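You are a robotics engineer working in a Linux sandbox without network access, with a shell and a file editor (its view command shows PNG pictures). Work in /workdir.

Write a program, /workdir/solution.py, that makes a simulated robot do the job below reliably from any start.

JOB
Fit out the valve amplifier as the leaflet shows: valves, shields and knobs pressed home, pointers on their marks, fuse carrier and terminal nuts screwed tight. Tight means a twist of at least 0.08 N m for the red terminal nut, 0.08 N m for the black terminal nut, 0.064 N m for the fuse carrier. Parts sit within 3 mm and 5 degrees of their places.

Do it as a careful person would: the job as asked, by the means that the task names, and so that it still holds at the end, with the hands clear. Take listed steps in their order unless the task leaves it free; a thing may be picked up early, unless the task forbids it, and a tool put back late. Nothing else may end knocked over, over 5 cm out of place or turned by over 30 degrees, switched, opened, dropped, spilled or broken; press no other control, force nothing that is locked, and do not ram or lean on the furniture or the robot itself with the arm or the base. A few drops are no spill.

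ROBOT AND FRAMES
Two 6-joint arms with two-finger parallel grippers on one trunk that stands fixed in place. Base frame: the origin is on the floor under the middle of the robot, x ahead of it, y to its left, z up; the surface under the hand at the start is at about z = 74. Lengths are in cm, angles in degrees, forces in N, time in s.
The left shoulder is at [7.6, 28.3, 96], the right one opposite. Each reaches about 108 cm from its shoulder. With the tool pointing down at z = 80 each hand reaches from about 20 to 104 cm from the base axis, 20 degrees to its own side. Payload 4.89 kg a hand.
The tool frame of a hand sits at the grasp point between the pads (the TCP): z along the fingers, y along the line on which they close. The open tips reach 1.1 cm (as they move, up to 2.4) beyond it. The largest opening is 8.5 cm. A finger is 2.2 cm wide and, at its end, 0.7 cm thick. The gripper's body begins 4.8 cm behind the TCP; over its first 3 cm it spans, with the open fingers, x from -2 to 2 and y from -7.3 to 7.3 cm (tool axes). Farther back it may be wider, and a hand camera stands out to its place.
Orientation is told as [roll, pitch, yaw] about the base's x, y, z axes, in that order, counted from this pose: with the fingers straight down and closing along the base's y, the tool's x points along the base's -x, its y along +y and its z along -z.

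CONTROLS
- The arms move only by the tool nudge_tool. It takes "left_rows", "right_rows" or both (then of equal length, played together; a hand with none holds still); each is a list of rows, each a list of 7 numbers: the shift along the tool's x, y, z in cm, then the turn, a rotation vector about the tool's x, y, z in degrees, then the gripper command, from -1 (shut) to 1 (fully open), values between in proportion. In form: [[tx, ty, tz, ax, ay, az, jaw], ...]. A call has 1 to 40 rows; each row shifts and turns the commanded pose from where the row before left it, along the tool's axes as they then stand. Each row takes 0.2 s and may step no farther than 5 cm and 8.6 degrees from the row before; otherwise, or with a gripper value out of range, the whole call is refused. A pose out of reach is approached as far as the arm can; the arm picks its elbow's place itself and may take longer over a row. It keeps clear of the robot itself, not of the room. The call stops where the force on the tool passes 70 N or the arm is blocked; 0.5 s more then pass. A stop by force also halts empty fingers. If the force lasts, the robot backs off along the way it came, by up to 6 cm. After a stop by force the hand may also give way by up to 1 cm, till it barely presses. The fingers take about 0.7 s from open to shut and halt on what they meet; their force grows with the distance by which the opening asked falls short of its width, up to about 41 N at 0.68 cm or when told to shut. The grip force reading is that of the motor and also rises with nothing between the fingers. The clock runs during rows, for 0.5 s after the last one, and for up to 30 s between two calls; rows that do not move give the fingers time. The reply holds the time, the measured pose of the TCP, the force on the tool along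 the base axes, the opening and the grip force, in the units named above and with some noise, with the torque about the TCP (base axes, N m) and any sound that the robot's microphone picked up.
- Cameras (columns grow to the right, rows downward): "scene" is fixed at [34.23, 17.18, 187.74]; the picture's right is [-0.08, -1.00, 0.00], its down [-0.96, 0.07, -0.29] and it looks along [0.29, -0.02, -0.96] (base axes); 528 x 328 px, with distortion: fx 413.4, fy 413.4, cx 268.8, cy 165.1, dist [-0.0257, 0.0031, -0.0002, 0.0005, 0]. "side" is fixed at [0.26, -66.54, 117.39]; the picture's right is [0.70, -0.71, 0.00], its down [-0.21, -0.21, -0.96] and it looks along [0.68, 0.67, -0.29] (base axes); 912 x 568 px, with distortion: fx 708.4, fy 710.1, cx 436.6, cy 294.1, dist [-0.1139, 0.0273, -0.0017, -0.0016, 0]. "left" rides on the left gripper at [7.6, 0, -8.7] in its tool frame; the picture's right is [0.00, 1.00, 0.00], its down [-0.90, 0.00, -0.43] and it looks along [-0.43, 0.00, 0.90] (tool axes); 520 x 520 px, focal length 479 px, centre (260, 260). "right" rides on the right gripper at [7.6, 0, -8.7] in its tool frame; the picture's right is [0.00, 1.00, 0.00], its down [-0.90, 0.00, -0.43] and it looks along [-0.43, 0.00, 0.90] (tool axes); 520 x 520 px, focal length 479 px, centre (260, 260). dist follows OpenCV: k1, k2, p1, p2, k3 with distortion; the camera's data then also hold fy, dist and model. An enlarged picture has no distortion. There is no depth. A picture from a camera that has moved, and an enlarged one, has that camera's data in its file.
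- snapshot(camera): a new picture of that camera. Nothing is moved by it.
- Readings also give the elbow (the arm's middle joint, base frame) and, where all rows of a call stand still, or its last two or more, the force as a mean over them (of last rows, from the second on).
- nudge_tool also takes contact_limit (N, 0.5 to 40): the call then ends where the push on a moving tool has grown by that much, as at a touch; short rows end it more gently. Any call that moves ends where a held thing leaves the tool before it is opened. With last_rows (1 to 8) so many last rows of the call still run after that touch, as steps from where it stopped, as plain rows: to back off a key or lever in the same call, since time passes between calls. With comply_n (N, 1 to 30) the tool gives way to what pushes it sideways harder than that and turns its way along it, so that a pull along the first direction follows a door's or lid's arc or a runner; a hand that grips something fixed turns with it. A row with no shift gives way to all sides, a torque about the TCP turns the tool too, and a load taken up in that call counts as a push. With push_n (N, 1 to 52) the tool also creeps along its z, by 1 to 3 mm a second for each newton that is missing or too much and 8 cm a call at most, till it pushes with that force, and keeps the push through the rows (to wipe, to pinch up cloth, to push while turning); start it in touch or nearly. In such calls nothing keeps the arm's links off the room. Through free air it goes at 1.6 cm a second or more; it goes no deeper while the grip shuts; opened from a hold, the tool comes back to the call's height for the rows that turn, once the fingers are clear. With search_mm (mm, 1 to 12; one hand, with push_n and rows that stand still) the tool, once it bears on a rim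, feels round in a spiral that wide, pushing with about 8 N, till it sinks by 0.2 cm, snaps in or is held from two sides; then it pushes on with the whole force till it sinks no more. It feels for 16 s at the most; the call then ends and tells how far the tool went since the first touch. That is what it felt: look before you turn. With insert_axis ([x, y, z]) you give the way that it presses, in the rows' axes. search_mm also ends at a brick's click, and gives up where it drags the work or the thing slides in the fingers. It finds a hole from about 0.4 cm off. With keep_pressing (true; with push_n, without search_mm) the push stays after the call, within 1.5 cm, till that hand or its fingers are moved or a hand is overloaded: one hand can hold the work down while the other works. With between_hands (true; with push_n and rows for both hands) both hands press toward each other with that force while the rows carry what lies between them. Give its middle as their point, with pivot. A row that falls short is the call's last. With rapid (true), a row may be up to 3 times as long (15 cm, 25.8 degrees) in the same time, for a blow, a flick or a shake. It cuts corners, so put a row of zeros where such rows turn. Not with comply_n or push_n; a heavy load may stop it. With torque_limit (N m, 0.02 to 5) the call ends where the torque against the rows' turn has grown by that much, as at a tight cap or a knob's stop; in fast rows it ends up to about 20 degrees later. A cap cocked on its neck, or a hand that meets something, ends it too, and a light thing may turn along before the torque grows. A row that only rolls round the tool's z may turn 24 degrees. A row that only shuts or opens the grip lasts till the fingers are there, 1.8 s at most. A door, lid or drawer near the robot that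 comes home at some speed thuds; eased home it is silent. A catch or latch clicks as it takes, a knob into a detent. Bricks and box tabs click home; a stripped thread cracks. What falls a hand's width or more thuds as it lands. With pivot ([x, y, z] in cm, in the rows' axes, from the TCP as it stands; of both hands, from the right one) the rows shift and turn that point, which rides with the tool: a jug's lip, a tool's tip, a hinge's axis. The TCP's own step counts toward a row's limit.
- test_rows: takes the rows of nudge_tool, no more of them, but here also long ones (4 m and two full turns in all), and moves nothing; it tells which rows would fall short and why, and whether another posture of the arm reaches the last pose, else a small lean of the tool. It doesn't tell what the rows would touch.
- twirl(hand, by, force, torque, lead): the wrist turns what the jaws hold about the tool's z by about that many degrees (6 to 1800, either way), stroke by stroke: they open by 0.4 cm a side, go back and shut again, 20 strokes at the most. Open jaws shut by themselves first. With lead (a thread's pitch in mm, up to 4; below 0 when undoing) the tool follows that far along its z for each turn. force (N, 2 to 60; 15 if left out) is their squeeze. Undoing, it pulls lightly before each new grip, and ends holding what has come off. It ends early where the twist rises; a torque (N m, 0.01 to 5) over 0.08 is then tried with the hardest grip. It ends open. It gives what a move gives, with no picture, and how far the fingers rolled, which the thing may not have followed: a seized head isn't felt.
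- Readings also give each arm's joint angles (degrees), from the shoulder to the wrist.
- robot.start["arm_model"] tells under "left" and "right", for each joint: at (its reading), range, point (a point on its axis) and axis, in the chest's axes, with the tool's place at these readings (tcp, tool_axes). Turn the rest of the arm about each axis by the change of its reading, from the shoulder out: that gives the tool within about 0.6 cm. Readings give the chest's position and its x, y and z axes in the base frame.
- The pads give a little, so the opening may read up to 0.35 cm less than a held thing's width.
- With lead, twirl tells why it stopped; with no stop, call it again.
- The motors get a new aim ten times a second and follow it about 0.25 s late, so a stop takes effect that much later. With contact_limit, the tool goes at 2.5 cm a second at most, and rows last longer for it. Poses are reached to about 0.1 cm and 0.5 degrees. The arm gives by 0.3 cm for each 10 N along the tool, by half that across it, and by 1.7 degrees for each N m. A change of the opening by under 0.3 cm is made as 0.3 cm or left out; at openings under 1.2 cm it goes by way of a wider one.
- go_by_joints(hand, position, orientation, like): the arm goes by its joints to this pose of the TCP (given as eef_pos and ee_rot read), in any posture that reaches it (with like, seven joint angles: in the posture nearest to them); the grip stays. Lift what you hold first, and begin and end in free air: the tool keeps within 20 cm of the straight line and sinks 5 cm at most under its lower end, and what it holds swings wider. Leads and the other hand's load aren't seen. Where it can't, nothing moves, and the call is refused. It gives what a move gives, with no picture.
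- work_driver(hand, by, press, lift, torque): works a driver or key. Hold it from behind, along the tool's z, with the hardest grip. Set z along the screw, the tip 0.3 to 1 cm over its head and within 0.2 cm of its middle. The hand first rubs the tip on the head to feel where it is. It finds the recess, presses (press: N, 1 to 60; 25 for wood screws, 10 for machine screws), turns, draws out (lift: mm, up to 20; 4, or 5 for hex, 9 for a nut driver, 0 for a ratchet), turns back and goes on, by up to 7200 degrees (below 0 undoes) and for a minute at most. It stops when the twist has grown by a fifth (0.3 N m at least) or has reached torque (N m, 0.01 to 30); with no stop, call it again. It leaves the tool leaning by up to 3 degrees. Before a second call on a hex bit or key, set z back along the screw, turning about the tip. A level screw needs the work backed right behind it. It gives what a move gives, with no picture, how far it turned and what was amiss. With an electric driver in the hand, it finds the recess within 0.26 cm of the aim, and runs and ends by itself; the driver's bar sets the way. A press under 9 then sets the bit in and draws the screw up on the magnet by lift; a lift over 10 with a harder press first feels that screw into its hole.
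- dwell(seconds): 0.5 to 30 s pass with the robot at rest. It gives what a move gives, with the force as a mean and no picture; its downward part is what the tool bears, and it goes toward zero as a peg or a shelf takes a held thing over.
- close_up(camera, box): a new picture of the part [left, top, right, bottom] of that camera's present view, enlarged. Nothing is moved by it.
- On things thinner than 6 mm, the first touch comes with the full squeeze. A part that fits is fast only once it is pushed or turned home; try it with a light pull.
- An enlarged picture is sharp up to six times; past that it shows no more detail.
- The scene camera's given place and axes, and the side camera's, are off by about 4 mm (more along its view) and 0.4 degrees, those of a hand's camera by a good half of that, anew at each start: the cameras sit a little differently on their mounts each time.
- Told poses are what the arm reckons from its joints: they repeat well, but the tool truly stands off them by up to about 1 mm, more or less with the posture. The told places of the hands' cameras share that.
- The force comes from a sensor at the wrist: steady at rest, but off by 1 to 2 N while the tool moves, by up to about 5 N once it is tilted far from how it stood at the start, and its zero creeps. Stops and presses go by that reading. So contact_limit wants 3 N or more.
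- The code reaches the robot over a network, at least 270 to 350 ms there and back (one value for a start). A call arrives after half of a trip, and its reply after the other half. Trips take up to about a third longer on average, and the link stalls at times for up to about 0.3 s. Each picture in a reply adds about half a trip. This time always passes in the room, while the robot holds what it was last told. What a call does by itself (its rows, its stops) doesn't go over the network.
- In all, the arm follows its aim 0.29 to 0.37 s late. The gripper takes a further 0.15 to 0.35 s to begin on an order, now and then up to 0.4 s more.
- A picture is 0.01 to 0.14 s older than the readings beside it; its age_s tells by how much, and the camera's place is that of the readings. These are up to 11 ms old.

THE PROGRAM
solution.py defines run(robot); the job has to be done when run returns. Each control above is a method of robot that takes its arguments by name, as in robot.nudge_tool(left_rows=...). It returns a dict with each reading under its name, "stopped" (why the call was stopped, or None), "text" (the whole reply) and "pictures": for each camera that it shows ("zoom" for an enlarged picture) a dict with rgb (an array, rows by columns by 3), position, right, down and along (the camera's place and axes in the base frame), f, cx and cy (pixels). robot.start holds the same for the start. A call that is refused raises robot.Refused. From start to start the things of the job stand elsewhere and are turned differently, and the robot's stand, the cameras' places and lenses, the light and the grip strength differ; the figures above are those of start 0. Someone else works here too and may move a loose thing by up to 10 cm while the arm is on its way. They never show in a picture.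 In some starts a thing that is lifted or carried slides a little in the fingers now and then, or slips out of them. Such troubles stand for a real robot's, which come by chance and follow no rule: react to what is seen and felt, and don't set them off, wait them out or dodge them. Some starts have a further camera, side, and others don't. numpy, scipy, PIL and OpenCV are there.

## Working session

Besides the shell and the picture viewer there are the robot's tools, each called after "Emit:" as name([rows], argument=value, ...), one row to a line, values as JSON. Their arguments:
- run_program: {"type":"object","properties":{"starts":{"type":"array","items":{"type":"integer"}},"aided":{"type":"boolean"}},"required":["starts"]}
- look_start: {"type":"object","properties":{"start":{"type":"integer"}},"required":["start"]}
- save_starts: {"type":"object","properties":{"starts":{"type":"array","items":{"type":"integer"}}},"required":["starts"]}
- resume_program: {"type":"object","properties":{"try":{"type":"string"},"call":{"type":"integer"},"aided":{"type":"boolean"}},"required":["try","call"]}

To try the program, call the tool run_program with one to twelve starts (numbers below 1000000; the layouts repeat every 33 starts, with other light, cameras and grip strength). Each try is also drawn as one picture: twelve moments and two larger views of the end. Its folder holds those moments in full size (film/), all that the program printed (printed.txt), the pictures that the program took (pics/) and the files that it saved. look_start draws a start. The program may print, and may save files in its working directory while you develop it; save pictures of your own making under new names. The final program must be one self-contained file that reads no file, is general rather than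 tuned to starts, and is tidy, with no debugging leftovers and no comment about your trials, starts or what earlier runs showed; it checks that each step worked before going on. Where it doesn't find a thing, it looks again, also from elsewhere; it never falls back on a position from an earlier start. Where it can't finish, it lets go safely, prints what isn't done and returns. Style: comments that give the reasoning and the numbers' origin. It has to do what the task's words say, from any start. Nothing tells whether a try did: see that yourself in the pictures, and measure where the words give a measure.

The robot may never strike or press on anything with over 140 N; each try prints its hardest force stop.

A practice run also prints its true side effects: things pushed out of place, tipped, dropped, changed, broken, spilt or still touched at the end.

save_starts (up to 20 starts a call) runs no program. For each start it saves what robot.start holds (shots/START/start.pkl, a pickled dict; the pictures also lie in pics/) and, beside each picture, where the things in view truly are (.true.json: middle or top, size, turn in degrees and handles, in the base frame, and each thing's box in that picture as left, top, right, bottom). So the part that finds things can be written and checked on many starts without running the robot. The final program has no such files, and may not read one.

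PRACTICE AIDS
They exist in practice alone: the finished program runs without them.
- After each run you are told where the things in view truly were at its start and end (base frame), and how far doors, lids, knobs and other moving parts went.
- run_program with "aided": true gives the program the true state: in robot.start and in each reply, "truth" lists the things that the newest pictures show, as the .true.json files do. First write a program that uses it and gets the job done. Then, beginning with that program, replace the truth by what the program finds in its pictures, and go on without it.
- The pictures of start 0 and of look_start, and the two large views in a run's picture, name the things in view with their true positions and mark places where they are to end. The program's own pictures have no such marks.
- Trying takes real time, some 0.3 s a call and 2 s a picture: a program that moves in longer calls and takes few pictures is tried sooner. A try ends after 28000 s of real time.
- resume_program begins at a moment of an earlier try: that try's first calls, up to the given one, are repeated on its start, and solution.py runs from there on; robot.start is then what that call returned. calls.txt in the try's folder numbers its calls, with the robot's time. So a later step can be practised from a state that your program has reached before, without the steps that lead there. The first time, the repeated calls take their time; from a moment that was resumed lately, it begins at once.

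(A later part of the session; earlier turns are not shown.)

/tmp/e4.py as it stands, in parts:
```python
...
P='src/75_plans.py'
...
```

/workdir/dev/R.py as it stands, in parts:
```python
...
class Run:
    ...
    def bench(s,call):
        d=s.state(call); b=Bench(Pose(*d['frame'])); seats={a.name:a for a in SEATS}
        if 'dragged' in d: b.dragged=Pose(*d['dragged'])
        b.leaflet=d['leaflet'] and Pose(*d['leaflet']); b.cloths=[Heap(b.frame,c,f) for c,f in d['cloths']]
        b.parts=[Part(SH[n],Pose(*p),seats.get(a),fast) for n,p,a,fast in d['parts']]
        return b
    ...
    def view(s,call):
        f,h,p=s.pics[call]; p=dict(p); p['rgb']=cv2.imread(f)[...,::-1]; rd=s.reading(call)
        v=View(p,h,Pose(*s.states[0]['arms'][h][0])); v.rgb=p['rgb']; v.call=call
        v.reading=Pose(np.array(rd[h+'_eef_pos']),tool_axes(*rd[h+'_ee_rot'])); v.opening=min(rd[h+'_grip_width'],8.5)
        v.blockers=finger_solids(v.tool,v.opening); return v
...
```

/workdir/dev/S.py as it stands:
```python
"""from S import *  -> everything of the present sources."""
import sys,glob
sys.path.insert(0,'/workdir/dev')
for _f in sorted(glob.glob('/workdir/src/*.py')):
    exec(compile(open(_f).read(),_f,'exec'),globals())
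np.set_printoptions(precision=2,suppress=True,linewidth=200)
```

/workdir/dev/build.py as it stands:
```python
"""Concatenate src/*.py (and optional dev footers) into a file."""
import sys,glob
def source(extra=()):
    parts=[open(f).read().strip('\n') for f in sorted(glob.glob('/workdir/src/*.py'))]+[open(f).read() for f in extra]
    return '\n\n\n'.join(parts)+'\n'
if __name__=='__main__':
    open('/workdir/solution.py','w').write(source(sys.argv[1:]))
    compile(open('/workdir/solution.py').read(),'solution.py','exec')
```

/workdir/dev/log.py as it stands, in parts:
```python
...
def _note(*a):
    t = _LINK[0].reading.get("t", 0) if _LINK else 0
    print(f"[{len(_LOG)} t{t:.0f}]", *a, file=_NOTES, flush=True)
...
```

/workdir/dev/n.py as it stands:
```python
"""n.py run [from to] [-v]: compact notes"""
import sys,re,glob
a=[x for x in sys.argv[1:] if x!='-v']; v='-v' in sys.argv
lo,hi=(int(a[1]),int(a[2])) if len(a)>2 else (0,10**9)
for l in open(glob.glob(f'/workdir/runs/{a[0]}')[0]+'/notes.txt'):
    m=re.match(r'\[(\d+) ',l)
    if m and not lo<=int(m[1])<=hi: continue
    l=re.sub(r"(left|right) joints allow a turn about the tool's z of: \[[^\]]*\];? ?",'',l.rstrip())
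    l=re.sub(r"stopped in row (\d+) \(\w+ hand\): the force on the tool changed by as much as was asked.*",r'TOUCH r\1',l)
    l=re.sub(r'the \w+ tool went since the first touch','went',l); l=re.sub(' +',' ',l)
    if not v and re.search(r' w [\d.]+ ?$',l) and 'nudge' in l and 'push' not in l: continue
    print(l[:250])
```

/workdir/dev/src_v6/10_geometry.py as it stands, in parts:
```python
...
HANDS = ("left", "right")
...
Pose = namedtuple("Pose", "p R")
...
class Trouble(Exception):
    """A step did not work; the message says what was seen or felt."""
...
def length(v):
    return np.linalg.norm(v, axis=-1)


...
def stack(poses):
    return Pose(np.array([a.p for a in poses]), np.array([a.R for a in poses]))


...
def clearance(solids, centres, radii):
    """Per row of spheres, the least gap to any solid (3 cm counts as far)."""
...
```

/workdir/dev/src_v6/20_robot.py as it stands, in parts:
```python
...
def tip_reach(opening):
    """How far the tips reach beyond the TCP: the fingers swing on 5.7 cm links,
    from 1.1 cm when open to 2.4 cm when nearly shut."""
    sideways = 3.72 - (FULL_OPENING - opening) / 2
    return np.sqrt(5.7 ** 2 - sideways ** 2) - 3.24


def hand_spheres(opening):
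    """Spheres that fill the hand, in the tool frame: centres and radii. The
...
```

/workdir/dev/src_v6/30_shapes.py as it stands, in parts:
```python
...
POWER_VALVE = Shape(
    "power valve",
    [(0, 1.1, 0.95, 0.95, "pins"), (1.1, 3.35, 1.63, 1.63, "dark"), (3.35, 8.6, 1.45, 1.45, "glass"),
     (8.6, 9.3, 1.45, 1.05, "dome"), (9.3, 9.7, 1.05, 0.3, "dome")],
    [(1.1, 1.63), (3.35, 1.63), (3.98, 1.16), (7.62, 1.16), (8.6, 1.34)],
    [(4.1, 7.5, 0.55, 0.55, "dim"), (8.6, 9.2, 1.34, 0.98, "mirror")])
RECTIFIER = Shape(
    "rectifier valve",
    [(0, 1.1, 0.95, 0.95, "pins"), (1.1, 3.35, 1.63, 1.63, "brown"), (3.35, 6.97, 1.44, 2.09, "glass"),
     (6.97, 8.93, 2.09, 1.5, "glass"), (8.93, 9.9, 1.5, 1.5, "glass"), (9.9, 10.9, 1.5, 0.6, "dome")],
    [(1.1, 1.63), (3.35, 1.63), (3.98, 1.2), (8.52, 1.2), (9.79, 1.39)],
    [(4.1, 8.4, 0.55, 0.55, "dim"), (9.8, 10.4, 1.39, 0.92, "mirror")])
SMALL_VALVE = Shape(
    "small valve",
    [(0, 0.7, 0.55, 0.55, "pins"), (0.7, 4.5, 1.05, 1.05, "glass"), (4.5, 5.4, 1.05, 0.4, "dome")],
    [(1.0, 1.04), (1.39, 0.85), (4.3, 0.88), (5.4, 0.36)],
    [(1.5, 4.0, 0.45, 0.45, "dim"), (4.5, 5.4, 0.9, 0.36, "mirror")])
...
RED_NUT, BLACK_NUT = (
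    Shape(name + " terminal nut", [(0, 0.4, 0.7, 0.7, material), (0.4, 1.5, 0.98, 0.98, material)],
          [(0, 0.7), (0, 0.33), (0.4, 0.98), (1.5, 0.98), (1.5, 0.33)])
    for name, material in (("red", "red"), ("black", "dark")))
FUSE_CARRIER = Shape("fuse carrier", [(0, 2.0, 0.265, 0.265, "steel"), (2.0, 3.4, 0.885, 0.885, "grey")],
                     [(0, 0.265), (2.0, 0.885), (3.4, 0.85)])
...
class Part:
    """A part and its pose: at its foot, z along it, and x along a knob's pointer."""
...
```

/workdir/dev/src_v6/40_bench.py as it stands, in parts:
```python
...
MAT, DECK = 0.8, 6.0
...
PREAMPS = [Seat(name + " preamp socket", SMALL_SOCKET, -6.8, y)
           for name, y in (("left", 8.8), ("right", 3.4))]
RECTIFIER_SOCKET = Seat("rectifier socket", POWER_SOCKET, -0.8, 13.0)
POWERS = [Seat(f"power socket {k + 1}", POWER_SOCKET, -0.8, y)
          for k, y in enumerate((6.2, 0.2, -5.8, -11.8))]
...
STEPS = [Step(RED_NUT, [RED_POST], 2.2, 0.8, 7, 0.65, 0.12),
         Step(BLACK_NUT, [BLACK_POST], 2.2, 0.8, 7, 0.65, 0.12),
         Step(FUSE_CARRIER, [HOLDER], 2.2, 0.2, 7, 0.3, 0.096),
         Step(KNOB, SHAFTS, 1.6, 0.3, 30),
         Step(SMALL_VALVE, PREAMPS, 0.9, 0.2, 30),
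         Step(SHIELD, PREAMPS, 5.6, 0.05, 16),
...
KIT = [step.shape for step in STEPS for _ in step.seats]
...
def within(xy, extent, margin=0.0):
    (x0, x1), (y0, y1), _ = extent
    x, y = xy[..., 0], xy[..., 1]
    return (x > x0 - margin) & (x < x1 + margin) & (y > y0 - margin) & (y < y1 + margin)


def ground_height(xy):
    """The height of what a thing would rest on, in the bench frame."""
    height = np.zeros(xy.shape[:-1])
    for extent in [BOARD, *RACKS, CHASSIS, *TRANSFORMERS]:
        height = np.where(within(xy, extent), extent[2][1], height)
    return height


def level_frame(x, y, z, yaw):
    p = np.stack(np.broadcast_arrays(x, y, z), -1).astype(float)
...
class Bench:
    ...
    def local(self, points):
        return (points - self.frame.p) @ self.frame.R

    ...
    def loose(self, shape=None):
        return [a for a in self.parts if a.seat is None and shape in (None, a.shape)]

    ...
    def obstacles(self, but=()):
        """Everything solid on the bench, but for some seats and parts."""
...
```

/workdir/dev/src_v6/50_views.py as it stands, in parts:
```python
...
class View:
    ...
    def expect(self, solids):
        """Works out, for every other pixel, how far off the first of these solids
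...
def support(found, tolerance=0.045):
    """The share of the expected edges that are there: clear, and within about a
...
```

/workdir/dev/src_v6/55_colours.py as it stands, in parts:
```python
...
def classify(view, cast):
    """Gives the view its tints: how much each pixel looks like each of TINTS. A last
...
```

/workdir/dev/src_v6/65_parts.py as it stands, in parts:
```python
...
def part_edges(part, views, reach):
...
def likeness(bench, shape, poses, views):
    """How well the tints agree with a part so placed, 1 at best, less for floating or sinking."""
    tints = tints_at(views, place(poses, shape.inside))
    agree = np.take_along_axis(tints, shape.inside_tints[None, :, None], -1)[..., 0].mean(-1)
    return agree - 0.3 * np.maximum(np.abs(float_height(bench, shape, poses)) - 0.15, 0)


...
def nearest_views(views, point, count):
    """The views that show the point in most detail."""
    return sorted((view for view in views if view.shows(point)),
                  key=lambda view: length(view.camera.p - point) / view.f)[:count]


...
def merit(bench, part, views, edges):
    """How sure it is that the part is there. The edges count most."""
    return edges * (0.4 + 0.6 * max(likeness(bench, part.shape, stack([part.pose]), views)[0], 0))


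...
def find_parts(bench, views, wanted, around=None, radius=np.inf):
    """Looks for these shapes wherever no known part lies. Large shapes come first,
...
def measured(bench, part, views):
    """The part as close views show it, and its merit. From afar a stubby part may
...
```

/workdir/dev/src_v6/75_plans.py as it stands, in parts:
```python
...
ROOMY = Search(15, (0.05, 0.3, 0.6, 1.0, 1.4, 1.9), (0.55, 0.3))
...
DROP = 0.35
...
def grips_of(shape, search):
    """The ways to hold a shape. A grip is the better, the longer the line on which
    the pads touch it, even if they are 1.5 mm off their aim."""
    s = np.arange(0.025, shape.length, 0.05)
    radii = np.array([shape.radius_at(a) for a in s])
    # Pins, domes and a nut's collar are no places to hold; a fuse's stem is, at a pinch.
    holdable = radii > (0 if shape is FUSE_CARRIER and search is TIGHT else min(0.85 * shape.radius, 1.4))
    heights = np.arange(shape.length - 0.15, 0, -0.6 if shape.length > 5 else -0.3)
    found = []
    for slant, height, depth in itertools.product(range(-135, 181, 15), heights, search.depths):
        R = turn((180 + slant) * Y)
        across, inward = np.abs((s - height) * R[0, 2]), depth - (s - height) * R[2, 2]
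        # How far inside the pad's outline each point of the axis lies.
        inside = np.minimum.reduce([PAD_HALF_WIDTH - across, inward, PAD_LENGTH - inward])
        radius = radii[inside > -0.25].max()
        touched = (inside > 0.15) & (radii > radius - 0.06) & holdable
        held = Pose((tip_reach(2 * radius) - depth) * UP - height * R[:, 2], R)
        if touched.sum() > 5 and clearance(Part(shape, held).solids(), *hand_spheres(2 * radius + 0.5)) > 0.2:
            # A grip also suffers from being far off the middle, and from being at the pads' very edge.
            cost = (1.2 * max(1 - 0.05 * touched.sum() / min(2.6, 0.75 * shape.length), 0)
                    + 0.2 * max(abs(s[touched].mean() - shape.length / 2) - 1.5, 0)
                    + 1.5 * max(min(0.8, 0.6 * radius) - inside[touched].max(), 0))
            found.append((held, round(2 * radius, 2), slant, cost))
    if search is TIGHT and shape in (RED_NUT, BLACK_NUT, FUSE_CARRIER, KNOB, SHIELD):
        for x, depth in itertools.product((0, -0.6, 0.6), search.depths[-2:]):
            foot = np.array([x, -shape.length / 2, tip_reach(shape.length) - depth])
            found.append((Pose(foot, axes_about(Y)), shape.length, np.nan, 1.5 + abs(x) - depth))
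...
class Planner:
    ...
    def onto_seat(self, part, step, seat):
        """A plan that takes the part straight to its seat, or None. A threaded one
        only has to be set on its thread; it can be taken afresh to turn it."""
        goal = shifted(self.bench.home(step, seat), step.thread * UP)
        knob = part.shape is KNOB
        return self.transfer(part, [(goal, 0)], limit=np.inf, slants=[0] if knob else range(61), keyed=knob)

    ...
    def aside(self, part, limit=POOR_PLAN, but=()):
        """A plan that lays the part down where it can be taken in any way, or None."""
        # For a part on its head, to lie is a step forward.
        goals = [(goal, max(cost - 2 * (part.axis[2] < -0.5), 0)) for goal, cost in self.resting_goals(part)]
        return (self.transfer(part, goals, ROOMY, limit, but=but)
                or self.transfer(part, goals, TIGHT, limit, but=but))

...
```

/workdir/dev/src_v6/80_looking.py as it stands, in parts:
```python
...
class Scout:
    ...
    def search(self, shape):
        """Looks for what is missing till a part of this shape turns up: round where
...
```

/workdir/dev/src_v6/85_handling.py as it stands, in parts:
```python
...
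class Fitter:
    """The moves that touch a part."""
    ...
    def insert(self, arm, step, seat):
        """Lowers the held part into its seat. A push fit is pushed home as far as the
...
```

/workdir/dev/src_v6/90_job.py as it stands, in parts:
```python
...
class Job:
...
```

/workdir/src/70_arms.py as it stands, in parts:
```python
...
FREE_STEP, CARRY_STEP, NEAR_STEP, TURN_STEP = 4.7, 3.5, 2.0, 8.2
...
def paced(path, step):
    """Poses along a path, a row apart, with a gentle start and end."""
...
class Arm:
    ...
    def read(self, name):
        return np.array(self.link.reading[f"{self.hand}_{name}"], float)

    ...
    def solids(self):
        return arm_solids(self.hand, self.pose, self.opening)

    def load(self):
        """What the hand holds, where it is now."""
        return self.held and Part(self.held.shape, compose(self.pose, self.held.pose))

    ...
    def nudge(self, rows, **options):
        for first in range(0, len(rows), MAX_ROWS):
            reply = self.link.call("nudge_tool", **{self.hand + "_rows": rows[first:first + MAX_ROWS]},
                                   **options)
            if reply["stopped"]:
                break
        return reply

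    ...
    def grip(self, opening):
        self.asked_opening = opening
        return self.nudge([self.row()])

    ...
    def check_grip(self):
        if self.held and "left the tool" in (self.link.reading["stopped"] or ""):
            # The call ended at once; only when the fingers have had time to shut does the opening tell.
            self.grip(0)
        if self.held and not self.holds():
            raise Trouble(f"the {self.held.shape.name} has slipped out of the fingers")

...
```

```bash
cd /workdir; python dev/n.py 026_start421 100 165 -v | cut -c1-210; echo; python dev/n.py 026_start414 150 250 | cut -c1-200 | grep -v "nudge\|confirm\|side\|in_hand"
```

```text
[102 t588] measured(2) 0.60 fuse carrier [58.7 31.07 74.91] ax[ 0.98 -0.22 0.02] moved 0.08 mark 0.50
[102 t588] plan left slant 60 lean 29 cost 3.0 w 1.77/2.37 straight True
[104 t594] confirm [-0.03 -0. -0. ] 0.1 merit 0.66
[105 t598] . nudge l [59.49 30.94 76.69] F [ 0.6 0.1 -0.5] w 2.39
[106 t600] take w 1.81 off -0.10 0.00
[113 t620] side 86 apart
[113 t620] in_hand(2) foot [1.24 0.03 2.86] d [-0. 0.03 0.06] turn [-0. -0. 0.1] edges [0.65, 0.79]
[114 t624] . nudge l [64.41 1.69 83.97] F [1.5 0.4 0.6] w 1.81 TOUCH r16
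[115 t627] . nudge l {'push_n': 7} [64.4 1.68 83.93] F [1.3 1. 6.6] w 1.81
[121 t642] side 93 apart
[121 t642] in_hand(2) foot [1.24 0.02 2.87] d [-0. -0. 0.01] turn [-0.1 0.2 0.2] edges [0.68, 0.69]
[122 t646] . nudge l [64.42 1.69 83.96] F [ 0.8 0. -0.4] w 1.81 TOUCH r16
[123 t649] . nudge l {'push_n': 7} [64.4 1.69 83.91] F [0.6 0.8 8.1] w 1.81
[129 t664] side 93 apart
[129 t664] in_hand(2) foot [1.21 0.03 2.94] d [-0.03 0.01 0.07] turn [ 0. -1. -0.] edges [0.69, 0.62]
[130 t669] . nudge l [64.44 1.69 83.97] F [1.2 0.5 0.6] w 1.81 TOUCH r18
[131 t686] . nudge l {'push_n': 7} [64.18 1.77 83.51] F [-1.5 3.2 6.8] w 1.77 went: [-0.25, 0.09, -0.46]
[132 t688] TROUBLE the fuse carrier does not find its way onto the fuse holder
[135 t699] . nudge l [49. -2.62 77.44] F [ 0.9 0.4 -0.6] w 1.77
[136 t702] . nudge l [49.04 -2.66 76.76] F [ 0.4 0. -0.3] w 1.77 TOUCH r10
[143 t719] measured(2) 0.28 fuse carrier [48.31 -2.7 74.84] ax[0.92 0.39 0.01] moved 0.29 mark 0.50
[145 t723] measured(3) 0.17 fuse carrier [48.35 -2.67 74.8 ] ax[0.92 0.38 0.02] moved 0.34 mark 0.50
[145 t723] find_parts 1 of 1 fuse carrier [48.56 7.39 74.77] ax[ 1. -0.04 -0. ]
[150 t738] measured(2) 0.67 fuse carrier [48.53 7.25 74.85] ax[ 1. -0.04 0. ] moved 0.16 mark 0.50
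[150 t738] plan left slant 60 lean 30 cost 1.9 w 1.77/2.87 straight True
[152 t743] confirm [ 0.05 0.05 -0. ] 0.3 merit 0.62
[153 t748] . nudge l [50.16 7.18 77. ] F [ 0.6 0.1 -0.6] w 2.89
[154 t750] take w 1.73 off 0.01 -0.00
[161 t771] side 92 apart
[161 t771] in_hand(2) foot [1.75 0.06 3.57] d [-0.07 0.06 0.1 ] turn [-0.1 -0.7 0.2] edges [0.76, 0.71]
[162 t776] . nudge l [64.07 2.19 83.81] F [1.6 0.4 1.3] w 1.73 TOUCH r21
[165 t780] on_seat(1) [ 0. -0.01 0.31] tilt [-0.4 0.1] yaw 0.1 edges 0.76 bare 0.23

[150 t774] measured(2) 0.60 pointer knob [ 59.11 -14.29 75.74] ax[-0. -0. 1.] moved 0.04 mark 1.00
[150 t774] plan left slant 0 lean 0 cost 0.1 w 2.47/3.57 straight True
[155 t791] take w 2.48 off -0.06 0.00
[158 t797] TROUBLE the pointer knob has slipped out of the fingers
[165 t815] find_parts 1 of 1 pointer knob [ 63.22 -14.29 75.95] ax[ 0.41 -0.91 0.03]
[169 t823] measured(2) 0.67 pointer knob [ 63.21 -14.31 75.99] ax[ 0.41 -0.91 0.02] moved 0.05 mark 1.00
[169 t823] plan right slant -45 lean 44 cost 1.6 w 2.47/3.57 straight False
[174 t839] take w 2.44 off 0.06 -0.00
[184 t862] measured(2) 0.67 pointer knob [62.32 -3.5 75.7 ] ax[0. 0. 1.] moved 0.06 mark 1.00
[184 t862] plan left slant 0 lean 0 cost 0.1 w 2.47/3.57 straight True
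[189 t879] take w 2.48 off -0.07 -0.00
[202 t908] on_seat(1) [-0.02 -0.01 -0.01] tilt [-0.4 -0.1] yaw -0.2 edges 0.78 bare 0.14
[202 t908] == 5 pointer knob -> bass shaft
[207 t922] measured(2) 0.64 pointer knob [49.48 0.15 74.91] ax[ 0. -0. 1.] moved 0.18 mark 1.00
[207 t922] plan left slant 0 lean 0 cost 0.1 w 2.47/3.57 straight True
[212 t938] take w 2.48 off -0.04 0.01
[215 t945] TROUBLE the pointer knob has slipped out of the fingers
[221 t955] find_parts 1 of 1 pointer knob [60.61 0.12 75.93] ax[0.03 0.05 1. ]
[225 t963] measured(2) 0.63 pointer knob [60.55 0.16 75.67] ax[-0.01 0.01 -1. ] moved 0.28 mark 0.50
[227 t967] measured(3) 0.63 pointer knob [60.55 0.17 75.65] ax[-0. 0.02 -1. ] moved 0.30 mark 0.50
[229 t970] measured(4) 0.60 pointer knob [60.55 0.16 75.65] ax[ 0. 0.01 -1. ] moved 0.29 mark 0.50
[229 t970] plan left slant 120 lean 61 cost 1.2 w 2.47/3.57 straight False
[233 t986] take w 2.48 off -0.05 0.00
[243 t1011] measured(2) 0.58 pointer knob [48.99 -0.21 75.2 ] ax[-0.37 0.92 0.09] moved 0.45 mark 0.97
[243 t1011] plan left slant -60 lean 25 cost 1.0 w 2.47/3.57 straight False
[247 t1026] take w 2.48 off -0.08 0.00
```

```bash
cd /workdir/dev; cat > fg.py <<'E'
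from S import *
import re,collections
rows=collections.defaultdict(list)
for f in sorted(glob.glob('/workdir/runs/0[12]*/notes.txt')):
    step=None; sl=None; first=False
    L=open(f).read().splitlines()
    for i,l in enumerate(L):
        m=re.search(r'== \d+ (.*) ->',l)
        if m: step=m[1]
        m=re.search(r'plan \w+ slant (-?\d+) .* w ([\d.]+)/.* straight True',l)
        if m: sl=int(m[1]); w=float(m[2]); first=True
        m=re.search(r'in_hand\(\d\) foot \[(.*?)\] d \[(.*?)\]',l)
        if m and first and step in('fuse carrier','small valve','power valve','rectifier valve'):
            first=False
            foot=np.array(m[1].split(),float); d=np.array([np.sin(np.radians(sl)),0,np.cos(np.radians(sl))])
            s=np.arange(0,11,0.02); P=foot-s[:,None]*d
            ins=(np.abs(P[:,0])<1.1)&(P[:,2]<tip_reach(w))
            nxt=[a for a in L[i+1:i+12] if re.search('in_hand|on_seat|TROUBLE',a)][:1]
            rows[step].append((round(s[ins].min(),1),sl,'ok' if nxt and 'on_seat' in nxt[0] else 'again'))
for k,v in rows.items():
    c=collections.Counter(v); print(k, sorted((float(a),b,r,n) for (a,b,r),n in c.items() if a<(2.7 if k=='fuse carrier' else 2.0)), len(v))
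E
python fg.py
```

```text
fuse carrier [(0.8, 60, 'again', 1), (1.7, 60, 'ok', 1), (1.8, 60, 'ok', 4), (1.9, 60, 'again', 1), (1.9, 60, 'ok', 6), (2.0, 45, 'ok', 1), (2.0, 60, 'again', 1), (2.0, 60, 'ok', 9), (2.1, 45, 'again', 1), (2.1, 60, 'again', 1), (2.1, 60, 'ok', 6), (2.2, 60, 'ok', 11), (2.3, 60, 'ok', 4), (2.4, 45, 'again', 1), (2.4, 60, 'again', 1), (2.4, 60, 'ok', 2), (2.6, 60, 'ok', 1)] 53
small valve [(1.1, 0, 'ok', 1), (1.2, 0, 'ok', 13), (1.3, 0, 'again', 4), (1.3, 0, 'ok', 30), (1.4, 0, 'ok', 12), (1.5, 0, 'again', 1), (1.5, 0, 'ok', 17), (1.6, 0, 'again', 3), (1.6, 0, 'ok', 18), (1.7, 0, 'ok', 3), (1.8, 0, 'ok', 1), (1.9, 0, 'ok', 1)] 104
rectifier valve [(0.9, 60, 'ok', 1), (1.0, 60, 'ok', 1), (1.1, 60, 'ok', 2), (1.2, 60, 'ok', 1), (1.3, 45, 'ok', 1), (1.3, 60, 'ok', 2), (1.4, 45, 'again', 1), (1.4, 45, 'ok', 2), (1.5, 45, 'ok', 7), (1.6, 45, 'ok', 2), (1.7, 45, 'ok', 2), (1.8, 60, 'ok', 2), (1.9, 45, 'ok', 1), (1.9, 60, 'ok', 2)] 51
power valve [(0.4, 60, 'again', 1), (0.7, 60, 'again', 1), (0.8, 45, 'ok', 2), (0.9, 45, 'ok', 2), (1.0, 45, 'ok', 3), (1.0, 60, 'again', 1), (1.1, 60, 'ok', 3), (1.2, 60, 'ok', 2), (1.3, 60, 'ok', 1), (1.4, 30, 'ok', 1), (1.4, 60, 'ok', 1), (1.6, 45, 'ok', 1), (1.7, 60, 'ok', 1), (1.8, 45, 'ok', 1), (1.9, 45, 'again', 1)] 203
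```

```bash
cd /workdir; cp -r src dev/src_v7; cd dev; cat > f405.py <<'E'
from R import *
import time
r=Run('026_start405'); b=r.bench(73); casts=r.states[0]['casts']
b.parts=[p for p in b.parts if p.shape is not BLACK_NUT]
def prep(c):
    v=r.view(c); v.expect(b.obstacles(but=b.loose())); classify(v,casts[v.source]); return v
for calls,around in (([74,76,78],np.array([76.3,-13.7,77])),([c for c in r.pics if 78<c<=116],None)):
    views=[prep(c) for c in calls]
    for k in range(3):
        t=time.time(); f=find_parts(b,views,[BLACK_NUT],around,20 if around is not None else np.inf)
        print(len(views),[(p.middle,p.axis,round(merit(b,p,nearest_views(views,p.middle,4),support(part_edges(p,nearest_views(views,p.middle,4),.12))),2)) for p in f],round(time.time()-t,1))
views=[prep(c) for c in (272,274,276)]
p,s=measured(b,Part(BLACK_NUT,Pose(np.array([72.24,-8.24,81.2]),np.eye(3))),views); print(p.middle,s,likeness(b,p.shape,stack([p.pose]),views),support(part_edges(p,views,.12)))
E
python f405.py
python - <<'E'
import sys; sys.path.insert(0,'/workdir/dev')
p='/workdir/src/40_bench.py'; s=open(p).read()
old='''        height = np.where(within(xy, extent), extent[2][1], height)
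    return height
'''
new='''        height = np.where(within(xy, extent), extent[2][1], height)
    for socket in [RECTIFIER_SOCKET] + PREAMPS + POWERS:
        height[length(xy - (socket.x, socket.y)) < socket.shape.radius] = DECK + socket.shape.length
    return height
'''
assert s.count(old)==1; open(p,'w').write(s.replace(old,new))
E
echo after; python f405.py
```

```text
3 [] 1.0
3 [] 0.7
3 [] 0.8
18 [] 2.1
18 [] 2.0
18 [] 2.2
[72.27 -8.27 81.92] 0.36306519545935506 [0.12] 0.7594619704008913
afterTraceback (most recent call last):
  File "/workdir/dev/f405.py", line 10, in <module>
    t=time.time(); f=find_parts(b,views,[BLACK_NUT],around,20 if around is not None else np.inf)
                     ~~~~~~~~~~^^^^^^^^^^^^^^^^^^^^^^^^^^^^^^^^^^^^^^^^^^^^^^^^^^^^^^^^^^^^^^^^^
  File "/workdir/src/65_parts.py", line 180, in find_parts
    options += candidates(bench, shape, views, places, 4 + 2 * wanted.count(shape))
               ~~~~~~~~~~^^^^^^^^^^^^^^^^^^^^^^^^^^^^^^^^^^^^^^^^^^^^^^^^^^^^^^^^^^
  File "/workdir/src/65_parts.py", line 125, in candidates
    guesses = resting_guesses(bench, shape, places)
  File "/workdir/src/65_parts.py", line 94, in resting_guesses
    guesses[:, 2] -= float_height(bench, shape, poses_of(shape, guesses))
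                     ~~~~~~~~~~~~^^^^^^^^^^^^^^^^^^^^^^^^^^^^^^^^^^^^^^^^
  File "/workdir/src/65_parts.py", line 46, in float_height
    return (points[..., 2] - radii - ground_height(points)).min(-1) + in_hole * shape.sections[0].s1
                                     ~~~~~~~~~~~~~^^^^^^^^
  File "/workdir/src/40_bench.py", line 90, in ground_height
    height[length(xy - (socket.x, socket.y)) < socket.shape.radius] = DECK + socket.shape.length
                  ~~~^~~~~~~~~~~~~~~~~~~~~~
ValueError: operands could not be broadcast together with shapes (10374,9,3) (2,) 
```

```bash
cd /workdir/dev; sed -i 's/height\[length(xy - (socket.x, socket.y))/height[length(xy[..., :2] - (socket.x, socket.y))/' ../src/40_bench.py; python f405.py
```

```text
3 [(array([72.28, -8.26, 81.87]), array([ 0.01, -0.05,  1.  ]), np.float64(0.38))] 1.0
3 [(array([72.28, -8.26, 81.87]), array([ 0.01, -0.05,  1.  ]), np.float64(0.38))] 0.9
3 [(array([72.28, -8.26, 81.87]), array([ 0.01, -0.05,  1.  ]), np.float64(0.38))] 0.9
18 [(array([72.34, -8.22, 81.73]), array([ 0.  , -0.04,  1.  ]), np.float64(0.43))] 2.2
18 [(array([72.34, -8.22, 81.73]), array([ 0.  , -0.04,  1.  ]), np.float64(0.43))] 2.2
18 [(array([72.34, -8.22, 81.73]), array([ 0.  , -0.04,  1.  ]), np.float64(0.43))] 2.2
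[72.27 -8.27 81.92] 0.5134892814772887 [0.45] 0.7594241022046153
```

```bash
cd /workdir/dev; python - <<'E'
p='/workdir/src/75_plans.py'; s=open(p).read()
old='''    heights = np.arange(shape.length - 0.15, 0, -0.6 if shape.length > 5 else -0.3)
'''
new='''    # Pads that merely lie over pins or a stem would still meet the seat that these go into.
    # That is no matter in a tight spot, from where a part is only laid aside.
    plug = (s < shape.sections[0].s1 - 0.2) & (radii < 0.6 * shape.radius) & (search is ROOMY)
'''+old
assert s.count(old)==1; s=s.replace(old,new)
old='''        if touched.sum() > 5 and clearance(Part(shape, held).solids(), *hand_spheres(2 * radius + 0.5)) > 0.2:
'''
new='''        if (touched.sum() > 5 and (inside[plug] < 0).all()
                and clearance(Part(shape, held).solids(), *hand_spheres(2 * radius + 0.5)) > 0.2):
'''
assert s.count(old)==1; s=s.replace(old,new)
open(p,'w').write(s)
E
cat > reg.py <<'E'
"""reg.py SRC pattern: finder + first plans on logged surveys, with the given sources"""
import sys,glob,pickle,os,cv2,time
SRC=sys.argv[1]
import S
for f in sorted(glob.glob(SRC+'/*.py')): exec(compile(open(f).read(),f,'exec'),S.__dict__)
from R import *
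out={}
for d in sorted(glob.glob('/workdir/runs/'+sys.argv[2])):
    r=Run(os.path.basename(d)); b=r.bench(0); st=r.states[0]; known=list(b.parts); b.parts=[]
    views=[r.view(c) for c in r.pics if c<=st['call'] and r.pics[c][1] in HANDS][-18:]
    for v in views: v.expect(b.obstacles()); classify(v,st['casts'][v.source])
    t=time.time(); found=find_parts(b,views,KIT)
    off=[min((length(p.middle-k.middle) for p in found if p.shape is k.shape),default=99) for k in known]
    b.parts=known; pl=Planner(b); plans=[]
    for step in STEPS:
        if step.shape in (FUSE_CARRIER,POWER_VALVE,RECTIFIER,SMALL_VALVE):
            for part,seat in list(zip(b.loose(step.shape),step.seats))[:2]:
                p=pl.onto_seat(part,step,seat); plans.append(p and round(float(p.cost),1))
    print(d[-8:],len(found),len(known),'worst %.2f'%max(off),plans,flush=True)
E
(timeout 570 python reg.py /workdir/dev/src_v7 '026*' > /tmp/r_old.txt 2>&1 &) ; timeout 570 python reg.py /workdir/src '026*' > /tmp/r_new.txt 2>&1; sleep 5; cat /tmp/r_old.txt; echo; cat /tmp/r_new.txt
```

```text
start398 15 15 worst 0.20 [None, 0.0, 0.0, 1.0, 0.0, 1.4]
start399 15 15 worst 0.52 [None, 0.0, 0.0, 1.8, 0.0, 1.6]
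start402 15 15 worst 0.22 [None, 0.0, 0.0, 3.1, 1.7, 0.9]
start405 15 15 worst 0.08 [None, 0.0, 0.0, 1.3, 1.7, 1.1]
start408 15 15 worst 0.07 [2.1, 0.0, 0.0, 3.3, 1.3, 2.3]
start412 15 15 worst 0.14 [None, 0.0, 0.0, 1.6, 0.8, 3.0]
start414 15 15 worst 0.40 [5.1, 0.0, 0.0, 3.4, 0.0, 1.2]
start419 15 15 worst 0.07 [2.0, 0.1, 0.0, 1.2, 3.1, 1.9]
start421 15 15 worst 0.41 [3.1, 0.0, 0.0, 1.3, 1.9, 1.4]
start423 15 15 worst 0.13 [2.5, 0.0, 0.0, 2.2, None, 1.3]
start426 15 15 worst 0.41 [2.1, 0.0, 0.0, 3.2, 1.4, 0.0]
start427 15 15 worst 0.25 [1.9, 0.0, 0.0, 3.3, 1.1, 1.2]

start398 15 15 worst 0.20 [None, 0.0, 0.0, 1.0, 0.0, 1.4]
start399 15 15 worst 0.52 [None, 0.0, 0.0, 2.2, 0.0, 1.6]
start402 15 15 worst 0.22 [None, 0.0, 0.0, 3.1, 1.7, 0.9]
start405 15 15 worst 0.08 [None, 0.0, 0.0, 1.3, 1.7, 1.1]
start408 15 15 worst 0.07 [2.1, 0.0, 0.0, 3.3, 1.3, 2.3]
start412 15 15 worst 0.14 [None, 0.0, 0.0, 1.6, 0.8, 3.0]
start414 15 15 worst 0.40 [None, 0.0, 0.0, 3.4, 0.0, 1.2]
start419 15 15 worst 0.07 [2.0, 0.1, 0.0, 1.2, 3.1, 1.9]
start421 15 15 worst 0.41 [None, 0.0, 0.0, 1.3, 1.9, 1.4]
start423 15 15 worst 0.13 [None, 0.0, 0.0, 2.2, None, 1.3]
start426 15 15 worst 0.41 [2.1, 0.0, 0.0, 3.2, 1.4, 0.0]
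start427 15 15 worst 0.25 [1.9, 0.0, 0.0, 3.3, 1.1, 1.2]
```

```bash
cd /workdir; cat > dev/drop.py <<'E'
# ---- development only: let parts go on their way, to test the recovery ----
_SKIP = True
_ARMED, _DROPS, _RNG = [], [], []
_set_in0 = Fitter.set_in
def _set_in1(self, part, step, seat, plan):
    if not _RNG:
        p = self.link.robot.start
        _RNG.append(np.random.default_rng(int(abs(sum(p["left_eef_pos"]) * 100 + sum(p["right_eef_pos"]) * 1000)) + int(self.bench.frame.p[0] * 1000)))
        todo = [(st, se) for st in STEPS for se in st.seats]
        _DROPS.extend(todo[k] for k in _RNG[0].choice(len(todo), 4, replace=False))
    _ARMED.clear()
    if (step, seat) in _DROPS:
        _DROPS.remove((step, seat)); _ARMED.append(1)
    return _set_in0(self, part, step, seat, plan)
Fitter.set_in = _set_in1
_follow0 = Arm.follow
def _follow1(self, path, step):
    if _ARMED and self.held and step == CARRY_STEP:
        _ARMED.clear()
        t = _RNG[0].uniform(0.4, 0.95)
        rows = self.rows(paced(lambda s: path(s * t), step))
        self.nudge(rows)
        _note("FORCED DROP", self.held.shape.name, "bench xyz", self.bench.local(self.load().middle), f"t {t:.2f}")
        self.grip(self.opening + 1.2); self.grip(0)
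        self.check_grip()
    return _follow0(self, path, step)
Arm.follow = _follow1
_next_part0 = Job.next_part
_LOST = set()
def _next_part1(self, step):
    if step.shape in _LOST and not self.bench.loose(step.shape):
        raise Trouble("dev: lost before")
    try:
        return _next_part0(self, step)
    except Trouble as t:
        if "nowhere" in str(t): _LOST.add(step.shape)
        raise
Job.next_part = _next_part1
E
python dev/build.py dev/log.py dev/drop.py
```

```text
(no output)
```

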